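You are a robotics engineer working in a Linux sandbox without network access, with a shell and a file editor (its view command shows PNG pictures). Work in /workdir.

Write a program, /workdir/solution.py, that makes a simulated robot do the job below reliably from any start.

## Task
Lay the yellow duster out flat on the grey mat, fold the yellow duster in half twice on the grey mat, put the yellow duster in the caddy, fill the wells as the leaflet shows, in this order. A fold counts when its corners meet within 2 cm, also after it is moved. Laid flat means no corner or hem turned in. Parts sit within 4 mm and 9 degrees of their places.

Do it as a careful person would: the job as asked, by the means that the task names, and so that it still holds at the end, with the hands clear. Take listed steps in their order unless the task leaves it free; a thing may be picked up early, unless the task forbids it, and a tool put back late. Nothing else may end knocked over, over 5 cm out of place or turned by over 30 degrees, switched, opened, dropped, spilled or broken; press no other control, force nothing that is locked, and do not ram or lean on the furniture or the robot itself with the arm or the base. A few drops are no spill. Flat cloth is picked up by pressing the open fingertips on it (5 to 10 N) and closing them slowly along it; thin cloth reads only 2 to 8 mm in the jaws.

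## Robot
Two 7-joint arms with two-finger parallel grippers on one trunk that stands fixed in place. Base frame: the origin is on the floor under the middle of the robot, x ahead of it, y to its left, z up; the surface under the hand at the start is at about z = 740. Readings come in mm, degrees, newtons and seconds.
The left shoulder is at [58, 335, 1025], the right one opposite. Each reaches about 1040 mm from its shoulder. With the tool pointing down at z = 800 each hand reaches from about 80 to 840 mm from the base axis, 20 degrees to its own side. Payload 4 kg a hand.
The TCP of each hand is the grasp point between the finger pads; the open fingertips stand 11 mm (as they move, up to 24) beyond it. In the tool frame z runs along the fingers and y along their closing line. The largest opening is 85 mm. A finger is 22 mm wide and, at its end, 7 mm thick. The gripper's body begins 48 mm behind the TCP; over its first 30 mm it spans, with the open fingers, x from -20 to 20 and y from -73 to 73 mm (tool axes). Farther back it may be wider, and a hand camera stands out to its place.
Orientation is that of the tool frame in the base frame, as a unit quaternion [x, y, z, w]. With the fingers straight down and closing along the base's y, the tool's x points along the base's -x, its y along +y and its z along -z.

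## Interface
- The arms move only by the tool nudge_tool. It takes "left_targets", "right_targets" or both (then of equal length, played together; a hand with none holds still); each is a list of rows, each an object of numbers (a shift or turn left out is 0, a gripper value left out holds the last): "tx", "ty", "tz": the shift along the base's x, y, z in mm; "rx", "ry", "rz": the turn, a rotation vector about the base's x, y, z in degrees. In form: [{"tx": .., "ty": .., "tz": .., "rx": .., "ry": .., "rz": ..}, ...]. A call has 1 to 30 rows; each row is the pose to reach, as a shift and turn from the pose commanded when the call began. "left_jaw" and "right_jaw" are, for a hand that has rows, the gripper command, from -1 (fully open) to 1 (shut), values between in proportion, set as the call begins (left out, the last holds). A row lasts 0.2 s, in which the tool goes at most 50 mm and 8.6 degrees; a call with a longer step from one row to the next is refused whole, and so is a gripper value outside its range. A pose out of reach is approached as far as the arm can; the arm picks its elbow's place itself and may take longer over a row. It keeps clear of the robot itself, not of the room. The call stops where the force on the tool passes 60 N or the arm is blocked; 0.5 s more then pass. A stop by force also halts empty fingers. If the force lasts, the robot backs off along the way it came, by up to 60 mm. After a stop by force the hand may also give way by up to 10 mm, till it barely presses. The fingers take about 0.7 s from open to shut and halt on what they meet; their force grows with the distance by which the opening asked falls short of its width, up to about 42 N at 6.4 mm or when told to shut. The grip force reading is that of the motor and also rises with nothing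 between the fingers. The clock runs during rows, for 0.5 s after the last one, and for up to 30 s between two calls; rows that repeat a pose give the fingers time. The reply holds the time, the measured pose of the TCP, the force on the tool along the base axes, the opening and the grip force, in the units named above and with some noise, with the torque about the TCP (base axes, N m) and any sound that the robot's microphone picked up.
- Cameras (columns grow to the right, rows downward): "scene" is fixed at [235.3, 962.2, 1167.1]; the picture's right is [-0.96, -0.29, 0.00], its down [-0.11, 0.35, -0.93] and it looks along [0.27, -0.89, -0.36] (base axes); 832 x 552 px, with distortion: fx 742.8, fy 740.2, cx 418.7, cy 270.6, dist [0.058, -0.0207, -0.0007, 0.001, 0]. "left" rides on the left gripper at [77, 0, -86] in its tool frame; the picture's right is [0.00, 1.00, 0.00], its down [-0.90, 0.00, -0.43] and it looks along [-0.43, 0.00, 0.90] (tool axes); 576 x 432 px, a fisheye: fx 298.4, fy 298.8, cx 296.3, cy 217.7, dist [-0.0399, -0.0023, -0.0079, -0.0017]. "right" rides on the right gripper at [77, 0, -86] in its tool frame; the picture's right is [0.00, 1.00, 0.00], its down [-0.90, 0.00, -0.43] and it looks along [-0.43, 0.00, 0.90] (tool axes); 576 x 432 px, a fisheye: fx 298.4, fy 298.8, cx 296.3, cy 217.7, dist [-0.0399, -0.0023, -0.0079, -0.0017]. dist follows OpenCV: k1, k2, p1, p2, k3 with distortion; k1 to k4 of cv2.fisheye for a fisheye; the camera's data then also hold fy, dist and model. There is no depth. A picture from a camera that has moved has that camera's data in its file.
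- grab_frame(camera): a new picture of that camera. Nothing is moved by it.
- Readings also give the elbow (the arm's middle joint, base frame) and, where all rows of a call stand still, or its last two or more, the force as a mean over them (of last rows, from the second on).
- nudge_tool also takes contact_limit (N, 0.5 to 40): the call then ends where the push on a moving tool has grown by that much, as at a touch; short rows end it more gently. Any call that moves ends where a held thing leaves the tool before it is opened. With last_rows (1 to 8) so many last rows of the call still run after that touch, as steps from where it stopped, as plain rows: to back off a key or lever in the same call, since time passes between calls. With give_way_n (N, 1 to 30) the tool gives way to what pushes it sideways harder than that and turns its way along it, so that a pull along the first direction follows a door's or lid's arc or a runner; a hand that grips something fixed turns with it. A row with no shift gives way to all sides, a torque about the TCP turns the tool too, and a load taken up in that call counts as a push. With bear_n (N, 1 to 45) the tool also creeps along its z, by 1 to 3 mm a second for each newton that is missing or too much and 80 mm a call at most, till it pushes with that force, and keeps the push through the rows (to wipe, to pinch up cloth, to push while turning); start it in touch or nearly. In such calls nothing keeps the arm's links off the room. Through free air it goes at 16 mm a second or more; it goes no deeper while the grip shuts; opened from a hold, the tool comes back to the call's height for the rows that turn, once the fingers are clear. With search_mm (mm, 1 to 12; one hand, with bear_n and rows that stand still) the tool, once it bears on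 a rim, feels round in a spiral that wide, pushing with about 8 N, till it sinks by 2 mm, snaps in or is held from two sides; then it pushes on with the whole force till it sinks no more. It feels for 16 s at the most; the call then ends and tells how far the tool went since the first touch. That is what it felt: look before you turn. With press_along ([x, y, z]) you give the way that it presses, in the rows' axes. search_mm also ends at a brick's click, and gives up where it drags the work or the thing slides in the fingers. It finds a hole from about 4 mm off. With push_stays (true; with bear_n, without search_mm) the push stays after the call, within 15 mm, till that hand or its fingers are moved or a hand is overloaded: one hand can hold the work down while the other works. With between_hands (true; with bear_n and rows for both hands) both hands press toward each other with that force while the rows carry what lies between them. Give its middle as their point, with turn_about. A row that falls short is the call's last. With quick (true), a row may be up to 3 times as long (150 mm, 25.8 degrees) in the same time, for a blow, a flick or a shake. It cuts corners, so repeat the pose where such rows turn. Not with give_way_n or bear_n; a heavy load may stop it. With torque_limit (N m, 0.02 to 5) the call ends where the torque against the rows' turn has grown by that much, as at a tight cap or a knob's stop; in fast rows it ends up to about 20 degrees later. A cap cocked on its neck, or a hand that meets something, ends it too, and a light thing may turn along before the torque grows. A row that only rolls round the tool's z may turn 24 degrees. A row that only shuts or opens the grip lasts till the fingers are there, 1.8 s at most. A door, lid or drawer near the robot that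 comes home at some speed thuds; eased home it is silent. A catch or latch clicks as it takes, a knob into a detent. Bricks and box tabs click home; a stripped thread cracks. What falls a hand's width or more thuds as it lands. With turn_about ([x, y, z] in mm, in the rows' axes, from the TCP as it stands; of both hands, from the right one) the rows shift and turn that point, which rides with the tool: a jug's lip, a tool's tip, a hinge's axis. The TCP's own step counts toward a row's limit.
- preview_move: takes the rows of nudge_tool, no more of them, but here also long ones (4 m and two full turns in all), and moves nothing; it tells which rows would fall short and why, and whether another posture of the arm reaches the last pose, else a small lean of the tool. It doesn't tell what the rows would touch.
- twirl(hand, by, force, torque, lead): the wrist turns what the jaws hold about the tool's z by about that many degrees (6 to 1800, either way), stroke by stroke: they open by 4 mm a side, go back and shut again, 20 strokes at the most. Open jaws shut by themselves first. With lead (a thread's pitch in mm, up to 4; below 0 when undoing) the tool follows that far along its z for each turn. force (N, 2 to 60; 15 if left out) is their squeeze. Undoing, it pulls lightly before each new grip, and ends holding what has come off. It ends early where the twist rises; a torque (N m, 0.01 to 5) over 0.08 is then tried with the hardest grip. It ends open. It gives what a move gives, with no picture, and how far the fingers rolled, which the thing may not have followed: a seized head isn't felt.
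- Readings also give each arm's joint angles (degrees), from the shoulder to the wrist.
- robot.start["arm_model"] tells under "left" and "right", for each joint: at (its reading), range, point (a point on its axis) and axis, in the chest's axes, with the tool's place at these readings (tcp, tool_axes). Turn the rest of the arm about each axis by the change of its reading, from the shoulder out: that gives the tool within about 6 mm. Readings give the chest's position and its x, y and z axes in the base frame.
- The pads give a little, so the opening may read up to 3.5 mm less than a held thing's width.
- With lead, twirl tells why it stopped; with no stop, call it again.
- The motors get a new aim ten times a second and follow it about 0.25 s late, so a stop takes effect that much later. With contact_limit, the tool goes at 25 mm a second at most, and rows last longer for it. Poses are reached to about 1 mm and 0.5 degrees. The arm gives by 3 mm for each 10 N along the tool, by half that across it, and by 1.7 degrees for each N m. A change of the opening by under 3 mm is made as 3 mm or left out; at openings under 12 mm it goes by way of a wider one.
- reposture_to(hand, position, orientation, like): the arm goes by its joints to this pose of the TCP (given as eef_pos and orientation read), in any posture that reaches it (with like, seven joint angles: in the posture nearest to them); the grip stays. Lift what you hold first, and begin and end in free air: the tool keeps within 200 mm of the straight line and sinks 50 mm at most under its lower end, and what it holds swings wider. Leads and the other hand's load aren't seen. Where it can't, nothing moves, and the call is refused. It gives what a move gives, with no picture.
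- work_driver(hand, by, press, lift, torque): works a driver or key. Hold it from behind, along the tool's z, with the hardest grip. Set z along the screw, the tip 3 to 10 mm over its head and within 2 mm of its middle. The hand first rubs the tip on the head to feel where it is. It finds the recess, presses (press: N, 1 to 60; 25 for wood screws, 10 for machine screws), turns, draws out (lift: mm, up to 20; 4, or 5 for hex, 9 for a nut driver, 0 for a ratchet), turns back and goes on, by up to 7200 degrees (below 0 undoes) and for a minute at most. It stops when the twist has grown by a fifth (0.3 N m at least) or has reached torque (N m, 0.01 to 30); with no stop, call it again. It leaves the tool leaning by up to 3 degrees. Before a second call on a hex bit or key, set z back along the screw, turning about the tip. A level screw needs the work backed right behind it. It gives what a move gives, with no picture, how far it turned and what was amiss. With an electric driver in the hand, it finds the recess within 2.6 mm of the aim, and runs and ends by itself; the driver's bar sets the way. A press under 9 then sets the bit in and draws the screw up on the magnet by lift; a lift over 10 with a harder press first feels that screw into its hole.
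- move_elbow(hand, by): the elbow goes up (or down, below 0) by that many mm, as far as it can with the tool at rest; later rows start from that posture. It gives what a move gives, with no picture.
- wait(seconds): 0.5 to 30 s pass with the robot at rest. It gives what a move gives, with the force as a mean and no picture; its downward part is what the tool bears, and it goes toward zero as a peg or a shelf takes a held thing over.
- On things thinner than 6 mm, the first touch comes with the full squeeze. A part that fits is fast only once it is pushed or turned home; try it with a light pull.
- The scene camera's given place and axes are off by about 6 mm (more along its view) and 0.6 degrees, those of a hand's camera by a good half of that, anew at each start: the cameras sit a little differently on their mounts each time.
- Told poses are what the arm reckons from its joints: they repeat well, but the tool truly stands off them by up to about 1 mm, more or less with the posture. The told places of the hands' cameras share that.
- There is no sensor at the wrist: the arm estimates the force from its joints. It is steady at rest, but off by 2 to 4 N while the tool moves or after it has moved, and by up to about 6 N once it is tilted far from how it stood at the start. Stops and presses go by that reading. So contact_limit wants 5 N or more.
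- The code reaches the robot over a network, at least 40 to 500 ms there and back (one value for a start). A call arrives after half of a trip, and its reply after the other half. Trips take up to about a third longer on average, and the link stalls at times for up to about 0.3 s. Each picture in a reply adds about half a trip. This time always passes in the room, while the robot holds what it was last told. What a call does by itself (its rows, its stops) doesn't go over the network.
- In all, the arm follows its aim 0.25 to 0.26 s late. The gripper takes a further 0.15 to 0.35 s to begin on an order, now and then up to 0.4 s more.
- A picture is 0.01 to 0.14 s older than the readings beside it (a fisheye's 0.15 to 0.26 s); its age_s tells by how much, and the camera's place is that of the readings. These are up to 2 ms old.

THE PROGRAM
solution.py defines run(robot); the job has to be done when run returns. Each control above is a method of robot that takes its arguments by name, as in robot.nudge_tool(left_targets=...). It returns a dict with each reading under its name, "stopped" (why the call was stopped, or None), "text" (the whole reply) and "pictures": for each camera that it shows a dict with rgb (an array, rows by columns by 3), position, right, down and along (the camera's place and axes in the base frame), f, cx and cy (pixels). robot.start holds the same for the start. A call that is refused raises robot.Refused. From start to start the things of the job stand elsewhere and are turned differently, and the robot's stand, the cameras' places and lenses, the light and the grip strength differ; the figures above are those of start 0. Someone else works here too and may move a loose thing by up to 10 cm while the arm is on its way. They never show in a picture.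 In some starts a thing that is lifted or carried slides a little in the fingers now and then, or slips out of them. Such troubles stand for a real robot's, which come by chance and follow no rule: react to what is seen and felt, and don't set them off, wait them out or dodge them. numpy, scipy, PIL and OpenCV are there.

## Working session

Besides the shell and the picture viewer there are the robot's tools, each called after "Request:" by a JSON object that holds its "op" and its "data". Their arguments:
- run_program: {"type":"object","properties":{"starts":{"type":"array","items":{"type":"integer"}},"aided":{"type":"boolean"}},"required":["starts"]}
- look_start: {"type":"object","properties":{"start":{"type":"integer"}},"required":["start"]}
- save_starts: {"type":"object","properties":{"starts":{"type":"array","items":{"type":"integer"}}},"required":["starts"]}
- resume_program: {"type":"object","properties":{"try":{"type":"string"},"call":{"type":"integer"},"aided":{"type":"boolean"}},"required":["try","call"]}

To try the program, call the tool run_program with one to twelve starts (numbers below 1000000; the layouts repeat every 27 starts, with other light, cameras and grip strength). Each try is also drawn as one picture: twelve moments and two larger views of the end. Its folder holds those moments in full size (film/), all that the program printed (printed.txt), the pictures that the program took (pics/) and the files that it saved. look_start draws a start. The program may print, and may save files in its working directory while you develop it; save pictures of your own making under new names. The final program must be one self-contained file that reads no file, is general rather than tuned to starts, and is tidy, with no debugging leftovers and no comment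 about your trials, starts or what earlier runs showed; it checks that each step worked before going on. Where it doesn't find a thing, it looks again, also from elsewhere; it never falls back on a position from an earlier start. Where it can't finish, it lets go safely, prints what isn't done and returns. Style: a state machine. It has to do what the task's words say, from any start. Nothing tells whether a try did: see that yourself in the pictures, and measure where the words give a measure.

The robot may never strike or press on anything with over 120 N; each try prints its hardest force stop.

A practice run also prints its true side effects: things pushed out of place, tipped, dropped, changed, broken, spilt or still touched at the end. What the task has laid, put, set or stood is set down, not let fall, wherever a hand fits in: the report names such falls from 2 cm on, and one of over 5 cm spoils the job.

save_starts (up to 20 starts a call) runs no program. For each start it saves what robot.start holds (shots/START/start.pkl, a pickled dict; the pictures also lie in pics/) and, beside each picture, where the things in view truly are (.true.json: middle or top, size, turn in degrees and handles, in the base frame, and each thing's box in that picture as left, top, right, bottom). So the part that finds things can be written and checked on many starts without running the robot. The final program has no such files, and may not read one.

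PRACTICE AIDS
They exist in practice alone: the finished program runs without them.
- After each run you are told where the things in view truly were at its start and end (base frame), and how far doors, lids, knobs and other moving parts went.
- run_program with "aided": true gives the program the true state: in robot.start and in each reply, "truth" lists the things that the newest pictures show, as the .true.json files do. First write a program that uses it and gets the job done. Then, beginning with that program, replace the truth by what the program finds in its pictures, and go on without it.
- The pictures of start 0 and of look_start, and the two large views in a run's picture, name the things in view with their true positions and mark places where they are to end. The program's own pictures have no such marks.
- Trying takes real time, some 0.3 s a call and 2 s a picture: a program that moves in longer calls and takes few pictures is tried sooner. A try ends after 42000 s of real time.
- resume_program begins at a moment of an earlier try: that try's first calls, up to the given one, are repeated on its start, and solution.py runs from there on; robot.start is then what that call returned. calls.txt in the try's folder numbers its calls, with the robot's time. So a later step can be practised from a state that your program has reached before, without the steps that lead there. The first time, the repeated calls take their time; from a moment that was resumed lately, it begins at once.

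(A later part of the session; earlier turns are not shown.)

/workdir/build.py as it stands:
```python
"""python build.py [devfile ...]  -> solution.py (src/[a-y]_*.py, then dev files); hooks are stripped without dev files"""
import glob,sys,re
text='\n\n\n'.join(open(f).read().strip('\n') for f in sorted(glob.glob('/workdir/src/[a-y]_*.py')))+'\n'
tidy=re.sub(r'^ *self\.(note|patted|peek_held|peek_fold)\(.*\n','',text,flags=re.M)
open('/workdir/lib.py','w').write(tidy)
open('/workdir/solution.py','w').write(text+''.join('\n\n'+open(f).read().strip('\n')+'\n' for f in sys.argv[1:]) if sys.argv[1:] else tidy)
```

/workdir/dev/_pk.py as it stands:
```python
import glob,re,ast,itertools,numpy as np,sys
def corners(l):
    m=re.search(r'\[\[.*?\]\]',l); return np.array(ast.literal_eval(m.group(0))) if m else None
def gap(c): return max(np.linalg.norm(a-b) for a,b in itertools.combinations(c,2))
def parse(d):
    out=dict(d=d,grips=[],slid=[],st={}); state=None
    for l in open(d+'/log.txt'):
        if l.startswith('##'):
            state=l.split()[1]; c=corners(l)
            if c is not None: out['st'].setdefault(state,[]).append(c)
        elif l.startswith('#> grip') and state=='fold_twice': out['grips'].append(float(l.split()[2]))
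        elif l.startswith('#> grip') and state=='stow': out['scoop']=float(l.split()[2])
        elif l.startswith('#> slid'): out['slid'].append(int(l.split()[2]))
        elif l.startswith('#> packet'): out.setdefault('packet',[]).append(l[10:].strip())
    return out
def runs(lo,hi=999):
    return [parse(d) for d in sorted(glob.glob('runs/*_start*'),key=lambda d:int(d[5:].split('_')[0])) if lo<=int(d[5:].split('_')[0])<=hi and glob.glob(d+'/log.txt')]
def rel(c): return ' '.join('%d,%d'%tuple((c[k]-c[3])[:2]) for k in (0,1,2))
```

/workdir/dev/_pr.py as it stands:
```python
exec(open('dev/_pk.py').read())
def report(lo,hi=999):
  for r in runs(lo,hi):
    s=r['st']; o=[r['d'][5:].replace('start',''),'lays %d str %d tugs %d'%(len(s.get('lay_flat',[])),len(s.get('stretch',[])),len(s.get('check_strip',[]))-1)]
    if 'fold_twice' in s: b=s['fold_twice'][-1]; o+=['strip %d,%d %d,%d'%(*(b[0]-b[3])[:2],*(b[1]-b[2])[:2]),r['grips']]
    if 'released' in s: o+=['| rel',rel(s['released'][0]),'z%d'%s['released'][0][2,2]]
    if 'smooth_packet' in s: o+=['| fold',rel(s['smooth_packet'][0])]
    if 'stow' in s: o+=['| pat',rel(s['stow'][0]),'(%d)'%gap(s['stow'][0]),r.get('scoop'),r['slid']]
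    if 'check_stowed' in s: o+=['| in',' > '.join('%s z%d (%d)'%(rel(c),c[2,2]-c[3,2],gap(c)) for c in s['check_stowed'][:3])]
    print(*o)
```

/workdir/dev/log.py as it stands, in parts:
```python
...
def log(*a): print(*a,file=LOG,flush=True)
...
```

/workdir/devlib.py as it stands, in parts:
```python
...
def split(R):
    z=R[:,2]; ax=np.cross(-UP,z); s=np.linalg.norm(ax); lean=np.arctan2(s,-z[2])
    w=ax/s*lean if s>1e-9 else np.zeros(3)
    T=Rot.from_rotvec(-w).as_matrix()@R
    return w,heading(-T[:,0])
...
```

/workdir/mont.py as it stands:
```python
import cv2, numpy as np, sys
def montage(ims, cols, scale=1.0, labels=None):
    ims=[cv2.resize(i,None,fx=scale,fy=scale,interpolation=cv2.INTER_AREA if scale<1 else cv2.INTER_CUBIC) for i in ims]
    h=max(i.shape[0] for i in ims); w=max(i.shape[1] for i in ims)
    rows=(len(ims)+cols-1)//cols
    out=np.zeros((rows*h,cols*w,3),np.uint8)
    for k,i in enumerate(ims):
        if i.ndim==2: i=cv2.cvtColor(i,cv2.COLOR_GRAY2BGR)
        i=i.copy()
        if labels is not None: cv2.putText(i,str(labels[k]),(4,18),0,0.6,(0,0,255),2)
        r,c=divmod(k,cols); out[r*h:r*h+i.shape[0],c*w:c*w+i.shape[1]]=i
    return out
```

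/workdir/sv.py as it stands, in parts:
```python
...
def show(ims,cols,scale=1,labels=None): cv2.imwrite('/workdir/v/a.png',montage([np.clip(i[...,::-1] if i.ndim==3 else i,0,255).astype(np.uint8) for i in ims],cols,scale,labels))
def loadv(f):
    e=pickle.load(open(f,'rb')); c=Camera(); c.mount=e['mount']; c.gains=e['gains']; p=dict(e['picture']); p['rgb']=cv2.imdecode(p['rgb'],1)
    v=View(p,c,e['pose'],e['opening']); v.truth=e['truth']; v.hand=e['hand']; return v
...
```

Request:
{"op": "run_program", "data": {"starts": [758,759,760,761,762,763,764,765,766,767,768,769], "aided": true}}

```text
start 758: the program ran to its end; ended at 347 s after 170 calls; force stops 0; side effects: sk cloth is still touched; picture: runs/129_start758/film.png
truly, at the start (base frame, mm): yellow duster middle [649.0, -411.0, 741.0], its own corners [[855.0, -490.0, 741.0], [731.0, -215.0, 745.0], [453.0, -335.0, 741.0], [577.0, -594.0, 723.0]], 100% lying open; grey mat top [545.0, -109.0, 744.0], turned -89.0 degrees; caddy top [459.0, 209.0, 746.0], turned -90.0 degrees; caddy middle [508.0, 209.0, 755.0], turned -90.0 degrees; silver paint bottle middle [592.0, 531.0, 755.0], turned -2.0 degrees; gold paint bottle middle [659.0, 533.0, 755.0], turned -1.0 degrees; black paint bottle middle [522.0, 456.0, 783.0], turned 90.0 degrees; white glue bottle middle [667.0, 365.0, 792.0], turned -117.0 degrees; red paint dauber middle [717.0, 472.0, 751.0], turned -79.0 degrees; blue paint dauber middle [469.0, 439.0, 776.0], turned 22.0 degrees; green paint dauber middle [434.0, 388.0, 776.0], turned -89.0 degrees; orange paint dauber middle [363.0, 394.0, 751.0], turned -85.0 degrees; grey mat middle [545.0, -109.0, 742.0], turned -89.0 degrees; bottle board middle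 [538.0, 422.0, 743.0], turned -89.0 degrees
truly, at the end (base frame, mm): yellow duster middle [478.0, -196.0, 748.0], its own corners [[552.0, -265.0, 745.0], [545.0, -284.0, 745.0], [545.0, -268.0, 754.0], [550.0, -255.0, 745.0]], 27% lying open; grey mat top [546.0, -110.0, 744.0], turned -89.0 degrees; caddy top [459.0, 209.0, 746.0], turned -90.0 degrees; caddy middle [508.0, 209.0, 755.0], turned -90.0 degrees; silver paint bottle middle [592.0, 531.0, 755.0], turned -2.0 degrees; gold paint bottle middle [659.0, 533.0, 755.0], turned -1.0 degrees; black paint bottle middle [522.0, 456.0, 783.0], turned 90.0 degrees; white glue bottle middle [667.0, 365.0, 792.0], turned -117.0 degrees; red paint dauber middle [717.0, 472.0, 751.0], turned -79.0 degrees; blue paint dauber middle [469.0, 439.0, 776.0], turned 22.0 degrees; green paint dauber middle [434.0, 388.0, 776.0], turned -89.0 degrees; orange paint dauber middle [363.0, 394.0, 751.0], turned -85.0 degrees; grey mat middle [546.0, -110.0, 742.0], turned -89.0 degrees
stow: the left hand does not hold the duster

start 759: the program ran to its end; ended at 369 s after 195 calls; force stops 0; side effects: none; picture: runs/129_start759/film.png
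truly, at the start (base frame, mm): yellow duster middle [668.0, -354.0, 741.0], its own corners [[882.0, -410.0, 741.0], [727.0, -150.0, 742.0], [465.0, -300.0, 741.0], [616.0, -549.0, 727.0]], 100% lying open; grey mat top [488.0, -52.0, 744.0], turned -92.0 degrees; caddy top [438.0, 261.0, 746.0], turned -87.0 degrees; caddy middle [487.0, 264.0, 755.0], turned -87.0 degrees; silver paint bottle middle [381.0, 506.0, 783.0], turned -108.0 degrees; gold paint bottle middle [593.0, 572.0, 755.0], turned 179.0 degrees; black paint bottle middle [662.0, 438.0, 755.0], turned 93.0 degrees; white glue bottle middle [572.0, 455.0, 792.0], turned -84.0 degrees; red paint dauber middle [290.0, 506.0, 751.0], turned -89.0 degrees; blue paint dauber middle [506.0, 497.0, 776.0], turned -174.0 degrees; green paint dauber middle [305.0, 419.0, 751.0], turned 90.0 degrees; orange paint dauber middle [528.0, 586.0, 751.0], turned 178.0 degrees; grey mat middle [488.0, -52.0, 742.0], turned -92.0 degrees; bottle board middle [480.0, 470.0, 743.0], turned -90.0 degrees; caddy leaflet middle [822.0, 271.0, 873.0], turned -100.0 degrees
truly, at the end (base frame, mm): yellow duster middle [438.0, 269.0, 749.0], its own corners [[507.0, 188.0, 747.0], [506.0, 193.0, 748.0], [509.0, 201.0, 756.0], [507.0, 204.0, 748.0]], 26% lying open; grey mat top [489.0, -52.0, 744.0], turned -92.0 degrees; caddy top [438.0, 261.0, 746.0], turned -87.0 degrees; caddy middle [487.0, 264.0, 755.0], turned -87.0 degrees; silver paint bottle middle [381.0, 506.0, 783.0], turned -108.0 degrees; gold paint bottle middle [593.0, 572.0, 755.0], turned 179.0 degrees; black paint bottle middle [662.0, 438.0, 755.0], turned 93.0 degrees; white glue bottle middle [572.0, 455.0, 792.0], turned -84.0 degrees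; red paint dauber middle [290.0, 506.0, 751.0], turned -89.0 degrees; blue paint dauber middle [506.0, 497.0, 776.0], turned -174.0 degrees; green paint dauber middle [305.0, 419.0, 751.0], turned 90.0 degrees; orange paint dauber middle [528.0, 586.0, 751.0], turned 178.0 degrees; bottle board middle [480.0, 470.0, 743.0], turned -90.0 degrees; caddy leaflet middle [822.0, 271.0, 873.0], turned -100.0 degrees; grey mat middle [489.0, -52.0, 742.0], turned -92.0 degrees

start 760: the program ran to its end; ended at 369 s after 196 calls; force stops 0; side effects: none; picture: runs/129_start760/film.png
truly, at the start (base frame, mm): yellow duster middle [841.0, -373.0, 740.0], its own corners [[994.0, -534.0, 741.0], [1001.0, -232.0, 742.0], [698.0, -219.0, 741.0], [690.0, -521.0, 741.0]], 100% lying open; grey mat top [635.0, -36.0, 744.0], turned -90.0 degrees; caddy top [581.0, 270.0, 746.0], turned -90.0 degrees; caddy middle [630.0, 270.0, 755.0], turned -90.0 degrees; silver paint bottle middle [824.0, 424.0, 755.0], turned 91.0 degrees; gold paint bottle middle [724.0, 511.0, 783.0], turned 76.0 degrees; black paint bottle middle [653.0, 533.0, 783.0], turned -126.0 degrees; white glue bottle middle [486.0, 496.0, 792.0], turned 146.0 degrees; red paint dauber middle [534.0, 386.0, 770.0], turned 103.0 degrees; blue paint dauber middle [526.0, 446.0, 776.0], turned 13.0 degrees; green paint dauber middle [452.0, 444.0, 751.0], turned -96.0 degrees; orange paint dauber middle [694.0, 386.0, 770.0], turned 22.0 degrees; grey mat middle [635.0, -36.0, 742.0], turned -90.0 degrees; bottle board middle [630.0, 470.0, 743.0], turned -90.0 degrees
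truly, at the end (base frame, mm): yellow duster middle [577.0, 275.0, 749.0], its own corners [[642.0, 191.0, 748.0], [646.0, 200.0, 748.0], [640.0, 207.0, 762.0], [640.0, 197.0, 747.0]], 26% lying open; grey mat top [636.0, -36.0, 744.0], turned -90.0 degrees; caddy top [581.0, 270.0, 746.0], turned -90.0 degrees; caddy middle [630.0, 270.0, 755.0], turned -90.0 degrees; silver paint bottle middle [824.0, 424.0, 755.0], turned 91.0 degrees; gold paint bottle middle [724.0, 511.0, 783.0], turned 76.0 degrees; black paint bottle middle [653.0, 533.0, 783.0], turned -126.0 degrees; white glue bottle middle [486.0, 496.0, 792.0], turned 146.0 degrees; red paint dauber middle [534.0, 386.0, 770.0], turned 103.0 degrees; blue paint dauber middle [526.0, 446.0, 776.0], turned 13.0 degrees; green paint dauber middle [452.0, 444.0, 751.0], turned -96.0 degrees; orange paint dauber middle [694.0, 386.0, 770.0], turned 22.0 degrees; bottle board middle [630.0, 470.0, 743.0], turned -90.0 degrees; caddy leaflet middle [950.0, 232.0, 873.0], turned -93.0 degrees; grey mat middle [636.0, -36.0, 742.0], turned -90.0 degrees

start 761: the program ran to its end; ended at 395 s after 193 calls; force stops 0; side effects: none; picture: runs/129_start761/film.png
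truly, at the start (base frame, mm): yellow duster middle [663.0, -317.0, 741.0], its own corners [[849.0, -437.0, 741.0], [784.0, -142.0, 742.0], [486.0, -201.0, 741.0], [551.0, -496.0, 737.0]], 100% lying open; grey mat top [533.0, -8.0, 744.0], turned -90.0 degrees; caddy top [499.0, 313.0, 746.0], turned -87.0 degrees; caddy middle [548.0, 316.0, 755.0], turned -87.0 degrees; silver paint bottle middle [499.0, 631.0, 755.0], turned -2.0 degrees; gold paint bottle middle [613.0, 535.0, 783.0], turned -123.0 degrees; black paint bottle middle [568.0, 466.0, 783.0], turned 18.0 degrees; white glue bottle middle [656.0, 466.0, 792.0], turned 77.0 degrees; red paint dauber middle [564.0, 521.0, 776.0], turned 51.0 degrees; blue paint dauber middle [422.0, 580.0, 776.0], turned 170.0 degrees; green paint dauber middle [491.0, 473.0, 776.0], turned 153.0 degrees; orange paint dauber middle [350.0, 482.0, 751.0], turned -84.0 degrees; bottle board middle [530.0, 520.0, 743.0], turned -90.0 degrees; grey mat middle [533.0, -8.0, 742.0], turned -90.0 degrees; caddy leaflet middle [830.0, 340.0, 873.0], turned -90.0 degrees
truly, at the end (base frame, mm): yellow duster middle [496.0, 314.0, 749.0], its own corners [[572.0, 237.0, 747.0], [565.0, 239.0, 749.0], [566.0, 247.0, 754.0], [568.0, 246.0, 747.0]], 26% lying open; grey mat top [533.0, -8.0, 744.0], turned -90.0 degrees; caddy top [499.0, 313.0, 746.0], turned -87.0 degrees; caddy middle [548.0, 316.0, 755.0], turned -87.0 degrees; silver paint bottle middle [499.0, 631.0, 755.0], turned -2.0 degrees; gold paint bottle middle [613.0, 535.0, 783.0], turned -123.0 degrees; black paint bottle middle [568.0, 466.0, 783.0], turned 18.0 degrees; white glue bottle middle [656.0, 466.0, 792.0], turned 77.0 degrees; red paint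 dauber middle [564.0, 521.0, 776.0], turned 51.0 degrees; blue paint dauber middle [422.0, 580.0, 776.0], turned 170.0 degrees; green paint dauber middle [491.0, 473.0, 776.0], turned 153.0 degrees; orange paint dauber middle [350.0, 482.0, 751.0], turned -84.0 degrees; caddy leaflet middle [830.0, 340.0, 873.0], turned -90.0 degrees; bottle board middle [530.0, 520.0, 743.0], turned -90.0 degrees; grey mat middle [533.0, -8.0, 742.0], turned -90.0 degrees

start 762: the program ran to its end; ended at 397 s after 194 calls; force stops 0; side effects: none; picture: runs/129_start762/film.png
truly, at the start (base frame, mm): yellow duster middle [724.0, -471.0, 740.0], its own corners [[910.0, -592.0, 741.0], [846.0, -296.0, 742.0], [548.0, -355.0, 741.0], [613.0, -649.0, 736.0]], 100% lying open; grey mat top [541.0, -152.0, 744.0], turned -87.0 degrees; caddy top [467.0, 170.0, 746.0], turned -92.0 degrees; caddy middle [516.0, 168.0, 755.0], turned -92.0 degrees; silver paint bottle middle [371.0, 411.0, 755.0], turned -93.0 degrees; gold paint bottle middle [651.0, 418.0, 783.0], turned -175.0 degrees; black paint bottle middle [549.0, 432.0, 783.0], turned -51.0 degrees; white glue bottle middle [650.0, 322.0, 792.0], turned 84.0 degrees; red paint dauber middle [376.0, 324.0, 751.0], turned -91.0 degrees; blue paint dauber middle [602.0, 330.0, 776.0], turned 96.0 degrees; green paint dauber middle [472.0, 345.0, 776.0], turned 34.0 degrees; orange paint dauber middle [459.0, 411.0, 776.0], turned 13.0 degrees; bottle board middle [560.0, 376.0, 743.0], turned -93.0 degrees; grey mat middle [541.0, -152.0, 742.0], turned -87.0 degrees; caddy leaflet middle [874.0, 185.0, 873.0], turned -94.0 degrees
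truly, at the end (base frame, mm): yellow duster middle [463.0, 173.0, 749.0], its own corners [[533.0, 93.0, 747.0], [532.0, 101.0, 749.0], [531.0, 101.0, 755.0], [531.0, 102.0, 747.0]], 27% lying open; grey mat top [542.0, -152.0, 744.0], turned -86.0 degrees; caddy top [467.0, 170.0, 746.0], turned -92.0 degrees; caddy middle [516.0, 168.0, 755.0], turned -92.0 degrees; silver paint bottle middle [371.0, 411.0, 755.0], turned -93.0 degrees; gold paint bottle middle [651.0, 418.0, 783.0], turned -175.0 degrees; black paint bottle middle [549.0, 432.0, 783.0], turned -51.0 degrees; white glue bottle middle [650.0, 322.0, 792.0], turned 84.0 degrees; red paint dauber middle [376.0, 324.0, 751.0], turned -91.0 degrees; blue paint dauber middle [602.0, 330.0, 776.0], turned 96.0 degrees; green paint dauber middle [472.0, 345.0, 776.0], turned 34.0 degrees; orange paint dauber middle [459.0, 411.0, 776.0], turned 13.0 degrees; bottle board middle [560.0, 376.0, 743.0], turned -93.0 degrees; grey mat middle [542.0, -152.0, 742.0], turned -86.0 degrees; caddy leaflet middle [874.0, 185.0, 873.0], turned -94.0 degrees

start 763: the program ran to its end; ended at 340 s after 183 calls; force stops 0; side effects: none; picture: runs/129_start763/film.png
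truly, at the start (base frame, mm): yellow duster middle [687.0, -351.0, 741.0], its own corners [[878.0, -463.0, 741.0], [801.0, -171.0, 742.0], [506.0, -242.0, 741.0], [583.0, -535.0, 740.0]], 100% lying open; grey mat top [482.0, -50.0, 744.0], turned -92.0 degrees; caddy top [437.0, 276.0, 746.0], turned -91.0 degrees; caddy middle [486.0, 275.0, 755.0], turned -91.0 degrees; silver paint bottle middle [515.0, 438.0, 783.0], turned -90.0 degrees; gold paint bottle middle [584.0, 473.0, 783.0], turned -135.0 degrees; black paint bottle middle [482.0, 582.0, 755.0], turned -178.0 degrees; white glue bottle middle [464.0, 429.0, 792.0], turned 159.0 degrees; red paint dauber middle [337.0, 417.0, 776.0], turned -123.0 degrees; blue paint dauber middle [340.0, 508.0, 776.0], turned 118.0 degrees; green paint dauber middle [662.0, 419.0, 751.0], turned 90.0 degrees; orange paint dauber middle [402.0, 527.0, 776.0], turned 140.0 degrees; bottle board middle [480.0, 470.0, 743.0], turned -90.0 degrees; grey mat middle [482.0, -50.0, 742.0], turned -92.0 degrees; caddy leaflet middle [795.0, 300.0, 873.0], turned -88.0 degrees
truly, at the end (base frame, mm): yellow duster middle [435.0, 283.0, 749.0], its own corners [[505.0, 201.0, 747.0], [504.0, 207.0, 748.0], [500.0, 210.0, 755.0], [500.0, 211.0, 747.0]], 27% lying open; grey mat top [483.0, -51.0, 744.0], turned -92.0 degrees; caddy top [437.0, 276.0, 746.0], turned -91.0 degrees; caddy middle [486.0, 275.0, 755.0], turned -91.0 degrees; silver paint bottle middle [515.0, 438.0, 783.0], turned -90.0 degrees; gold paint bottle middle [584.0, 473.0, 783.0], turned -135.0 degrees; black paint bottle middle [482.0, 582.0, 755.0], turned -178.0 degrees; white glue bottle middle [464.0, 429.0, 792.0], turned 159.0 degrees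; red paint dauber middle [337.0, 417.0, 776.0], turned -123.0 degrees; blue paint dauber middle [340.0, 508.0, 776.0], turned 118.0 degrees; green paint dauber middle [662.0, 419.0, 751.0], turned 90.0 degrees; orange paint dauber middle [402.0, 527.0, 776.0], turned 140.0 degrees; bottle board middle [480.0, 470.0, 743.0], turned -90.0 degrees; caddy leaflet middle [795.0, 300.0, 873.0], turned -88.0 degrees; grey mat middle [483.0, -51.0, 742.0], turned -92.0 degrees

start 764: the program ran to its end; ended at 420 s after 189 calls; force stops 0; side effects: none; picture: runs/129_start764/film.png
truly, at the start (base frame, mm): yellow duster middle [806.0, -322.0, 741.0], its own corners [[1006.0, -414.0, 741.0], [899.0, -131.0, 742.0], [618.0, -244.0, 741.0], [726.0, -499.0, 765.0]], 100% lying open; grey mat top [632.0, -6.0, 744.0], turned -91.0 degrees; caddy top [561.0, 310.0, 746.0], turned -87.0 degrees; caddy middle [610.0, 313.0, 755.0], turned -87.0 degrees; silver paint bottle middle [665.0, 536.0, 783.0], turned -173.0 degrees; gold paint bottle middle [767.0, 495.0, 783.0], turned -158.0 degrees; black paint bottle middle [643.0, 586.0, 783.0], turned 135.0 degrees; white glue bottle middle [618.0, 492.0, 792.0], turned -92.0 degrees; red paint dauber middle [442.0, 541.0, 751.0], turned 89.0 degrees; blue paint dauber middle [574.0, 434.0, 751.0], turned -114.0 degrees; green paint dauber middle [720.0, 442.0, 766.0], turned -137.0 degrees; orange paint dauber middle [553.0, 528.0, 776.0], turned -152.0 degrees; bottle board middle [624.0, 524.0, 743.0], turned -87.0 degrees; grey mat middle [632.0, -6.0, 742.0], turned -91.0 degrees
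truly, at the end (base frame, mm): yellow duster middle [565.0, 311.0, 749.0], its own corners [[644.0, 237.0, 747.0], [639.0, 241.0, 748.0], [640.0, 249.0, 755.0], [640.0, 249.0, 747.0]], 26% lying open; grey mat top [633.0, -6.0, 744.0], turned -91.0 degrees; caddy top [561.0, 310.0, 746.0], turned -87.0 degrees; caddy middle [610.0, 313.0, 755.0], turned -87.0 degrees; silver paint bottle middle [665.0, 536.0, 783.0], turned -173.0 degrees; gold paint bottle middle [767.0, 495.0, 783.0], turned -158.0 degrees; black paint bottle middle [643.0, 586.0, 783.0], turned 135.0 degrees; white glue bottle middle [618.0, 492.0, 792.0], turned -92.0 degrees; red paint dauber middle [442.0, 541.0, 751.0], turned 89.0 degrees; blue paint dauber middle [574.0, 434.0, 751.0], turned -114.0 degrees; green paint dauber middle [720.0, 442.0, 766.0], turned -137.0 degrees; orange paint dauber middle [553.0, 528.0, 776.0], turned -152.0 degrees; bottle board middle [624.0, 524.0, 743.0], turned -87.0 degrees; grey mat middle [633.0, -6.0, 742.0], turned -91.0 degrees; caddy leaflet middle [974.0, 221.0, 873.0], turned -102.0 degrees

start 765: the program ran to its end; ended at 389 s after 195 calls; force stops 0; side effects: none; picture: runs/129_start765/film.png
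truly, at the start (base frame, mm): yellow duster middle [714.0, -509.0, 741.0], its own corners [[901.0, -627.0, 741.0], [831.0, -332.0, 742.0], [535.0, -398.0, 741.0], [627.0, -639.0, 768.0]], 100% lying open; grey mat top [588.0, -143.0, 744.0], turned -90.0 degrees; caddy top [540.0, 159.0, 746.0], turned -90.0 degrees; caddy middle [589.0, 159.0, 755.0], turned -90.0 degrees; silver paint bottle middle [627.0, 378.0, 783.0], turned 75.0 degrees; gold paint bottle middle [518.0, 357.0, 783.0], turned -142.0 degrees; black paint bottle middle [614.0, 430.0, 783.0], turned 176.0 degrees; white glue bottle middle [695.0, 343.0, 792.0], turned 29.0 degrees; red paint dauber middle [422.0, 399.0, 751.0], turned 85.0 degrees; blue paint dauber middle [469.0, 442.0, 776.0], turned 94.0 degrees; green paint dauber middle [737.0, 434.0, 770.0], turned 46.0 degrees; orange paint dauber middle [625.0, 326.0, 776.0], turned -13.0 degrees; bottle board middle [598.0, 376.0, 743.0], turned -99.0 degrees; grey mat middle [588.0, -143.0, 742.0], turned -90.0 degrees
truly, at the end (base frame, mm): yellow duster middle [541.0, 155.0, 749.0], its own corners [[613.0, 88.0, 748.0], [612.0, 68.0, 747.0], [620.0, 83.0, 758.0], [608.0, 98.0, 747.0]], 28% lying open; grey mat top [588.0, -143.0, 744.0], turned -90.0 degrees; caddy top [540.0, 159.0, 746.0], turned -90.0 degrees; caddy middle [589.0, 159.0, 755.0], turned -90.0 degrees; silver paint bottle middle [627.0, 378.0, 783.0], turned 75.0 degrees; gold paint bottle middle [518.0, 357.0, 783.0], turned -142.0 degrees; black paint bottle middle [614.0, 430.0, 783.0], turned 176.0 degrees; white glue bottle middle [695.0, 343.0, 792.0], turned 29.0 degrees; red paint dauber middle [422.0, 399.0, 751.0], turned 85.0 degrees; blue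 paint dauber middle [469.0, 442.0, 776.0], turned 94.0 degrees; green paint dauber middle [737.0, 434.0, 770.0], turned 46.0 degrees; orange paint dauber middle [625.0, 326.0, 776.0], turned -13.0 degrees; bottle board middle [598.0, 376.0, 743.0], turned -99.0 degrees; caddy leaflet middle [903.0, 184.0, 873.0], turned -90.0 degrees; grey mat middle [588.0, -143.0, 742.0], turned -90.0 degrees

start 766: the program ran to its end; ended at 428 s after 221 calls; force stops 0; side effects: none; picture: runs/129_start766/film.png
truly, at the start (base frame, mm): yellow duster middle [681.0, -390.0, 741.0], its own corners [[900.0, -426.0, 741.0], [719.0, -183.0, 742.0], [473.0, -359.0, 741.0], [657.0, -496.0, 749.0]], 100% lying open; grey mat top [497.0, -66.0, 744.0], turned -87.0 degrees; caddy top [411.0, 263.0, 746.0], turned -96.0 degrees; caddy middle [460.0, 258.0, 755.0], turned -96.0 degrees; silver paint bottle middle [453.0, 573.0, 755.0], turned -3.0 degrees; gold paint bottle middle [533.0, 435.0, 783.0], turned -100.0 degrees; black paint bottle middle [560.0, 504.0, 783.0], turned -108.0 degrees; white glue bottle middle [701.0, 447.0, 757.0], turned -94.0 degrees; red paint dauber middle [385.0, 460.0, 776.0], turned -145.0 degrees; blue paint dauber middle [322.0, 512.0, 770.0], turned -168.0 degrees; green paint dauber middle [361.0, 417.0, 776.0], turned -72.0 degrees; orange paint dauber middle [383.0, 521.0, 776.0], turned 82.0 degrees; bottle board middle [480.0, 470.0, 743.0], turned -90.0 degrees; grey mat middle [497.0, -66.0, 742.0], turned -87.0 degrees; caddy leaflet middle [819.0, 188.0, 873.0], turned -84.0 degrees
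truly, at the end (base frame, mm): yellow duster middle [412.0, 274.0, 751.0], its own corners [[475.0, 197.0, 748.0], [477.0, 239.0, 757.0], [479.0, 293.0, 752.0], [470.0, 198.0, 747.0]], 24% lying open; grey mat top [497.0, -66.0, 744.0], turned -87.0 degrees; caddy top [411.0, 263.0, 746.0], turned -96.0 degrees; caddy middle [460.0, 258.0, 755.0], turned -96.0 degrees; silver paint bottle middle [453.0, 573.0, 755.0], turned -3.0 degrees; gold paint bottle middle [533.0, 435.0, 783.0], turned -100.0 degrees; black paint bottle middle [560.0, 504.0, 783.0], turned -108.0 degrees; white glue bottle middle [701.0, 447.0, 757.0], turned -94.0 degrees; red paint dauber middle [385.0, 460.0, 776.0], turned -145.0 degrees; blue paint dauber middle [322.0, 512.0, 770.0], turned -168.0 degrees; green paint dauber middle [361.0, 417.0, 776.0], turned -72.0 degrees; orange paint dauber middle [383.0, 521.0, 776.0], turned 82.0 degrees; bottle board middle [480.0, 470.0, 743.0], turned -90.0 degrees; grey mat middle [497.0, -66.0, 742.0], turned -87.0 degrees; caddy leaflet middle [819.0, 188.0, 873.0], turned -84.0 degrees

start 767: the program ran to its end; ended at 386 s after 195 calls; force stops 0; side effects: none; picture: runs/129_start767/film.png
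truly, at the start (base frame, mm): yellow duster middle [735.0, -456.0, 741.0], its own corners [[940.0, -536.0, 741.0], [815.0, -261.0, 742.0], [538.0, -385.0, 741.0], [680.0, -540.0, 749.0]], 98% lying open; grey mat top [595.0, -100.0, 744.0], turned -86.0 degrees; caddy top [531.0, 220.0, 746.0], turned -90.0 degrees; caddy middle [580.0, 220.0, 755.0], turned -90.0 degrees; silver paint bottle middle [399.0, 395.0, 755.0], turned -94.0 degrees; gold paint bottle middle [690.0, 477.0, 783.0], turned -159.0 degrees; black paint bottle middle [715.0, 368.0, 783.0], turned -123.0 degrees; white glue bottle middle [648.0, 558.0, 757.0], turned -7.0 degrees; red paint dauber middle [423.0, 445.0, 770.0], turned -60.0 degrees; blue paint dauber middle [628.0, 443.0, 776.0], turned 170.0 degrees; green paint dauber middle [520.0, 338.0, 769.0], turned 103.0 degrees; orange paint dauber middle [580.0, 337.0, 770.0], turned 56.0 degrees; grey mat middle [595.0, -100.0, 742.0], turned -86.0 degrees
truly, at the end (base frame, mm): yellow duster middle [531.0, 221.0, 749.0], its own corners [[603.0, 143.0, 748.0], [601.0, 146.0, 749.0], [602.0, 154.0, 756.0], [600.0, 152.0, 747.0]], 27% lying open; grey mat top [595.0, -101.0, 744.0], turned -86.0 degrees; caddy top [531.0, 220.0, 746.0], turned -90.0 degrees; caddy middle [580.0, 220.0, 755.0], turned -90.0 degrees; silver paint bottle middle [399.0, 395.0, 755.0], turned -94.0 degrees; gold paint bottle middle [690.0, 477.0, 783.0], turned -159.0 degrees; black paint bottle middle [715.0, 368.0, 783.0], turned -123.0 degrees; white glue bottle middle [648.0, 558.0, 757.0], turned -7.0 degrees; red paint dauber middle [423.0, 445.0, 770.0], turned -60.0 degrees; blue paint dauber middle [628.0, 443.0, 776.0], turned 170.0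 degrees; green paint dauber middle [516.0, 339.0, 769.0], turned 111.0 degrees; orange paint dauber middle [580.0, 337.0, 770.0], turned 56.0 degrees; bottle board middle [595.0, 422.0, 743.0], turned -93.0 degrees; caddy leaflet middle [908.0, 171.0, 873.0], turned -87.0 degrees; grey mat middle [595.0, -101.0, 742.0], turned -86.0 degrees

start 768: the program ran to its end; ended at 392 s after 209 calls; force stops 0; side effects: none; picture: runs/129_start768/film.png
truly, at the start (base frame, mm): yellow duster middle [648.0, -307.0, 741.0], its own corners [[828.0, -436.0, 741.0], [778.0, -138.0, 742.0], [478.0, -182.0, 745.0], [528.0, -480.0, 741.0]], 100% lying open; grey mat top [490.0, -22.0, 744.0], turned -88.0 degrees; caddy top [446.0, 322.0, 746.0], turned -93.0 degrees; caddy middle [495.0, 319.0, 755.0], turned -93.0 degrees; silver paint bottle middle [366.0, 499.0, 783.0], turned -55.0 degrees; gold paint bottle middle [452.0, 579.0, 783.0], turned -13.0 degrees; black paint bottle middle [551.0, 499.0, 783.0], turned -14.0 degrees; white glue bottle middle [679.0, 522.0, 772.0], turned 68.0 degrees; red paint dauber middle [583.0, 583.0, 776.0], turned -178.0 degrees; blue paint dauber middle [338.0, 558.0, 776.0], turned 150.0 degrees; green paint dauber middle [390.0, 635.0, 751.0], turned -176.0 degrees; orange paint dauber middle [429.0, 528.0, 776.0], turned -91.0 degrees; grey mat middle [490.0, -22.0, 742.0], turned -88.0 degrees; bottle board middle [468.0, 527.0, 743.0], turned -87.0 degrees; caddy leaflet middle [807.0, 350.0, 873.0], turned -86.0 degrees; red painting t-shirt middle [719.0, 887.0, 772.0], its own corners (two of the hem, then the upper outer ends) [[714.0, 966.0, 741.0], [724.0, 894.0, 741.0], [621.0, 838.0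, 741.0], [796.0, 942.0, 741.0]], the middle of its top edge [697.0, 804.0, 745.0], 21% lying open
truly, at the end (base frame, mm): yellow duster middle [444.0, 323.0, 749.0], its own corners [[512.0, 242.0, 748.0], [514.0, 249.0, 749.0], [513.0, 253.0, 754.0], [507.0, 248.0, 747.0]], 27% lying open; grey mat top [490.0, -22.0, 744.0], turned -88.0 degrees; caddy top [446.0, 322.0, 746.0], turned -93.0 degrees; caddy middle [495.0, 319.0, 755.0], turned -93.0 degrees; silver paint bottle middle [366.0, 499.0, 783.0], turned -55.0 degrees; gold paint bottle middle [452.0, 579.0, 783.0], turned -13.0 degrees; black paint bottle middle [551.0, 499.0, 783.0], turned -14.0 degrees; white glue bottle middle [679.0, 522.0, 772.0], turned 68.0 degrees; red paint dauber middle [583.0, 583.0, 776.0], turned -178.0 degrees; blue paint dauber middle [338.0, 558.0, 776.0], turned 150.0 degrees; green paint dauber middle [390.0, 635.0, 751.0], turned -176.0 degrees; orange paint dauber middle [429.0, 528.0, 776.0], turned -91.0 degrees; bottle board middle [468.0, 527.0, 743.0], turned -87.0 degrees; caddy leaflet middle [807.0, 350.0, 873.0], turned -86.0 degrees; grey mat middle [490.0, -22.0, 742.0], turned -88.0 degrees

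start 769: the program ran to its end; ended at 468 s after 209 calls; force stops 0; side effects: none; picture: runs/129_start769/film.png
truly, at the start (base frame, mm): yellow duster middle [786.0, -355.0, 740.0], its own corners [[957.0, -493.0, 739.0], [923.0, -192.0, 742.0], [622.0, -225.0, 741.0], [667.0, -494.0, 704.0]], 100% lying open; grey mat top [592.0, -7.0, 744.0], turned -94.0 degrees; caddy top [560.0, 335.0, 746.0], turned -90.0 degrees; caddy middle [609.0, 335.0, 755.0], turned -90.0 degrees; silver paint bottle middle [532.0, 494.0, 783.0], turned 15.0 degrees; gold paint bottle middle [663.0, 577.0, 783.0], turned 151.0 degrees; black paint bottle middle [592.0, 584.0, 783.0], turned -35.0 degrees; white glue bottle middle [680.0, 496.0, 792.0], turned -94.0 degrees; red paint dauber middle [523.0, 599.0, 776.0], turned 40.0 degrees; blue paint dauber middle [754.0, 498.0, 751.0], turned 88.0 degrees; green paint dauber middle [609.0, 486.0, 776.0], turned 121.0 degrees; orange paint dauber middle [456.0, 556.0, 776.0], turned -38.0 degrees; bottle board middle [577.0, 536.0, 743.0], turned -94.0 degrees; grey mat middle [592.0, -7.0, 742.0], turned -94.0 degrees
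truly, at the end (base frame, mm): yellow duster middle [558.0, 339.0, 750.0], its own corners [[629.0, 270.0, 748.0], [631.0, 257.0, 747.0], [632.0, 275.0, 757.0], [620.0, 267.0, 748.0]], 27% lying open; grey mat top [593.0, -8.0, 744.0], turned -94.0 degrees; caddy top [560.0, 335.0, 746.0], turned -90.0 degrees; caddy middle [609.0, 335.0, 755.0], turned -90.0 degrees; silver paint bottle middle [532.0, 494.0, 783.0], turned 15.0 degrees; gold paint bottle middle [663.0, 577.0, 783.0], turned 151.0 degrees; black paint bottle middle [592.0, 584.0, 783.0], turned -35.0 degrees; white glue bottle middle [680.0, 496.0, 792.0], turned -94.0 degrees; red paint dauber middle [523.0, 599.0, 776.0], turned 40.0 degrees; blue paint dauber middle [754.0, 498.0, 751.0], turned 88.0 degrees; green paint dauber middle [609.0, 486.0, 776.0], turned 121.0 degrees; orange paint dauber middle [456.0, 556.0, 776.0], turned -38.0 degrees; bottle board middle [577.0, 536.0, 743.0], turned -94.0 degrees; caddy leaflet middle [924.0, 304.0, 873.0], turned -92.0 degrees; grey mat middle [593.0, -8.0, 742.0], turned -94.0 degrees
```

```bash
cd /workdir; python build.py; python -c "exec(open('dev/_pr.py').read()); report(129)"; grep -h "^#> crease\|^!!" runs/129_*/log.txt | tr '\n' ';'; echo; grep "^##\|^#>" runs/129_start766/log.txt | tail -22 | cut -c1-130
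```

```text
129_767 lays 1 str 2 tugs 1 strip -6,-8 -1,-3 [2.3] | rel -3,-12 -12,73 -10,73 z5 | fold -3,-12 -1,-15 -1,1 | pat -2,-16 -2,-21 0,-8 (21) 2.0 [4, 4] | in 4,-9 2,-5 4,6 z13 (19) > 3,-9 1,-6 2,2 z9 (13)
129_769 lays 1 str 2 tugs 1 strip 0,-6 1,-2 [10.3, 2.4] | rel 0,-10 -6,66 -2,61 z12 | fold 0,-10 4,-15 -1,10 | pat 1,-12 4,-20 3,-2 (21) 1.7 [14, 16] | in 8,4 11,-8 10,12 z10 (22) > 9,3 12,-10 12,8 z9 (20)
129_766 lays 1 str 2 tugs 3 strip -1,0 -5,0 [2.9] | rel 2,-2 -4,55 -3,95 z5 | fold 2,-2 -4,53 -4,97 | pat 1,-3 -1,43 -4,91 (94) 1.9 [-8, -8] | in 5,-1 10,42 13,98 z5 (99) > 5,-1 9,40 14,94 z5 (95)
129_760 lays 1 str 2 tugs 1 strip -3,-5 2,-2 [3.2] | rel -1,-9 4,1 -3,17 z26 | fold -1,-9 4,1 -3,17 | pat -1,-9 4,-1 -3,9 (24) 1.7 [7, 5] | in 2,-5 6,3 -1,14 z18 (25) > 2,-6 6,3 0,10 z15 (21)
129_758 lays 1 str 2 tugs 0 strip 1,-11 2,-2 [3.4] | rel 2,-10 -6,-24 -7,-7 z18 | fold 2,-10 -6,-24 -7,-7 | pat 2,-10 -6,-30 -5,-15 (30) 0.8 []
129_765 lays 1 str 2 tugs 1 strip 0,-8 0,-3 [2.2] | rel 1,-11 5,52 1,56 z6 | fold 1,-11 2,-21 2,1 | pat 1,-12 2,-27 5,-13 (27) 1.5 [32, 32] | in 6,-3 6,-19 14,5 z11 (27) > 5,-10 4,-30 11,-15 z11 (30)
129_763 lays 1 str 2 tugs 0 strip 3,-14 5,-6 [3.1] | rel 1,-16 1,-12 -4,-4 z17 | fold 1,-16 1,-12 -4,-4 | pat 1,-17 1,-13 -4,-10 (17) 2.4 [6, 6] | in 5,-10 4,-3 0,1 z11 (16) > 5,-10 4,-4 0,-1 z8 (13)
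129_759 lays 1 str 2 tugs 1 strip -3,-13 0,-6 [3.9] | rel -2,-17 -2,-9 0,1 z17 | fold -2,-17 -2,-9 0,1 | pat -3,-23 -4,-17 1,-8 (23) 2.1 [19, 21] | in 1,-15 -1,-7 3,4 z10 (22) > 0,-16 -1,-11 2,-3 z8 (16)
129_768 lays 1 str 2 tugs 1 strip 2,-8 -2,-1 [3.5] | rel 3,-10 5,-3 6,7 z11 | fold 3,-10 5,-3 6,7 | pat 2,-11 4,-5 4,2 (15) 2.1 [6, 4] | in 5,-7 7,0 8,6 z8 (15) > 5,-7 7,0 6,4 z7 (12)
129_761 lays 1 str 2 tugs 1 strip 0,-7 0,-1 [2.7] | rel 1,-8 -3,-11 0,6 z12 | fold 1,-8 -3,-11 0,5 | pat 1,-9 -4,-14 0,-1 (16) 2.0 [5, 5] | in 4,-9 -3,-7 -1,5 z9 (17) > 4,-9 -3,-7 -2,1 z7 (13)
129_762 lays 1 str 2 tugs 1 strip -1,-8 -1,-4 [3.7] | rel 0,-10 1,-6 2,0 z16 | fold 0,-10 1,-6 2,0 | pat 0,-12 0,-12 1,-8 (12) 2.4 [6, 7] | in 2,-9 0,-1 0,1 z10 (14) > 2,-9 1,-1 0,-1 z8 (11)
129_764 lays 1 str 2 tugs 1 strip -4,-12 1,-3 [2.5] | rel -1,-13 -3,-18 -1,0 z18 | fold -1,-13 -3,-18 -1,0 | pat -2,-16 -4,-23 -1,-9 (23) 1.5 [8, 8] | in 4,-12 -1,-7 0,4 z10 (19) > 4,-12 -1,-8 0,0 z8 (14)
#> crease [-0.5 -7. ] 1.9 1.9;!! stow the left hand does not hold the duster;#> crease [ 2.5 -8. ] 2.1 2.1;#> crease [ 1.5 -4. ] 1.7 2.0;#> crease [ 6. -6.] 2.0 2.0;#> crease [ 5.5 -7. ] 2.0 2.0;#> crease [ 0.5 -9. ] 1.9 1.9;#> crease [ 2.5 -7. ] 2.0 2.0;#> crease [ 6.5 -5.5] 1.9 1.9;#> crease [ 5.5 -5.5] 1.9 1.9;#> crease [-0.5 -4. ] 2.0 2.0;#> crease [ 3.5 -7.5] 2.1 2.1;#> crease [ 1. -6.] 1.9 1.9;
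#> strip 5 -7 6
## check_strip 109 [[0, -150, 2], [-2, 150, 5], [-2, 153, 1], [-2, -146, 1]] top 14 open 0.52
#> strip -1 -16 0
## check_strip 124 [[6, -141, 2], [-3, 158, 4], [-1, 153, 1], [-2, -146, 1]] top 17 open 0.52
#> strip 4 0 6
## check_strip 139 [[-3, -146, 2], [-6, 153, 5], [-1, 153, 1], [-2, -146, 1]] top 14 open 0.52
#> strip 0 -2 -3
## fold_twice 149 [[-3, -146, 2], [-6, 153, 5], [-1, 153, 1], [-2, -146, 1]] top 14 open 0.52
#> grip 2.9 0.0
## released [[0, -148, 2], [-6, -91, 18], [-5, -51, 5], [-2, -146, 1]] top 36 open 0.24
## smooth_packet 175 [[0, -148, 2], [-6, -93, 22], [-6, -49, 5], [-2, -146, 1]] top 38 open 0.24
#> packet [152. 149.] -3
## stow 190 [[-1, -149, 2], [-3, -103, 13], [-6, -55, 6], [-2, -146, 1]] top 35 open 0.24
#> packet [153. 146.] -2
#> grip 1.9
## check_stowed 211 [[-8, 264, 4], [-3, 307, 14], [0, 363, 8], [-13, 265, 3]] top 37 open 0.25
#> stowed [148. 147.] [-0. 16.  8.] [75. 89.]
#> slid -8
## check_stowed 219 [[-8, 264, 4], [-4, 305, 13], [1, 359, 8], [-13, 265, 3]] top 36 open 0.24
#> stowed [149. 146.] [ 0. 15.  8.] [76. 87.]
#> slid -8
## end 221 [[-8, 264, 4], [-4, 305, 13], [1, 359, 8], [-13, 265, 3]] top 36 open 0.24
```

```bash
cd /workdir; python - <<'E'
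from sv import *
import re
ims=[];lab=[]
for s in (767,766,765,760,758,759,762,768):
    d=f'runs/129_start{s}'; L=open(d+'/log.txt').read()
    seg=[x for x in L.split('\n## ') if x.startswith('fold_twice')][-1]
    looks=[int(l.split()[0]) for l in seg.split('\n') if ' look ' in l]
    for n in looks[-2:]:
        v=loadv(f'{d}/view{n:03d}l.pkl'); ims.append(v.raw[40:340,110:480]); lab.append(f'{s} {n}')
    print(s,[re.search(r'\[\[.*',l).group(0) for l in seg.split('\n') if ' look ' in l][-2])
show(ims,4,1,lab)
E
```

```text
767 [[-25, -160, 2], [-39, 133, 2], [-37, 140, 1], [-18, -152, 2]] top 28 open 0.47
766 [[-3, -146, 5], [-25, 144, 3], [-23, 151, 1], [-2, -146, 1]] top 25 open 0.47
765 [[-6, -152, 2], [-29, 143, 15], [-31, 150, 16], [-5, -143, 2]] top 27 open 0.47
760 [[-26, -153, 2], [-38, 144, 2], [-42, 149, 1], [-24, -148, 1]] top 21 open 0.48
758 [[2, -157, 3], [-19, 139, 28], [-26, 143, 25], [2, -146, 2]] top 28 open 0.46
759 [[-4, -155, 3], [-20, 137, 3], [-21, 148, 1], [-1, -143, 3]] top 24 open 0.47
762 [[3, -157, 1], [-19, 132, 2], [-23, 142, 1], [4, -150, 1]] top 21 open 0.48
768 [[4, -160, 4], [-19, 135, 2], [-19, 141, 1], [1, -153, 2]] top 21 open 0.48
```

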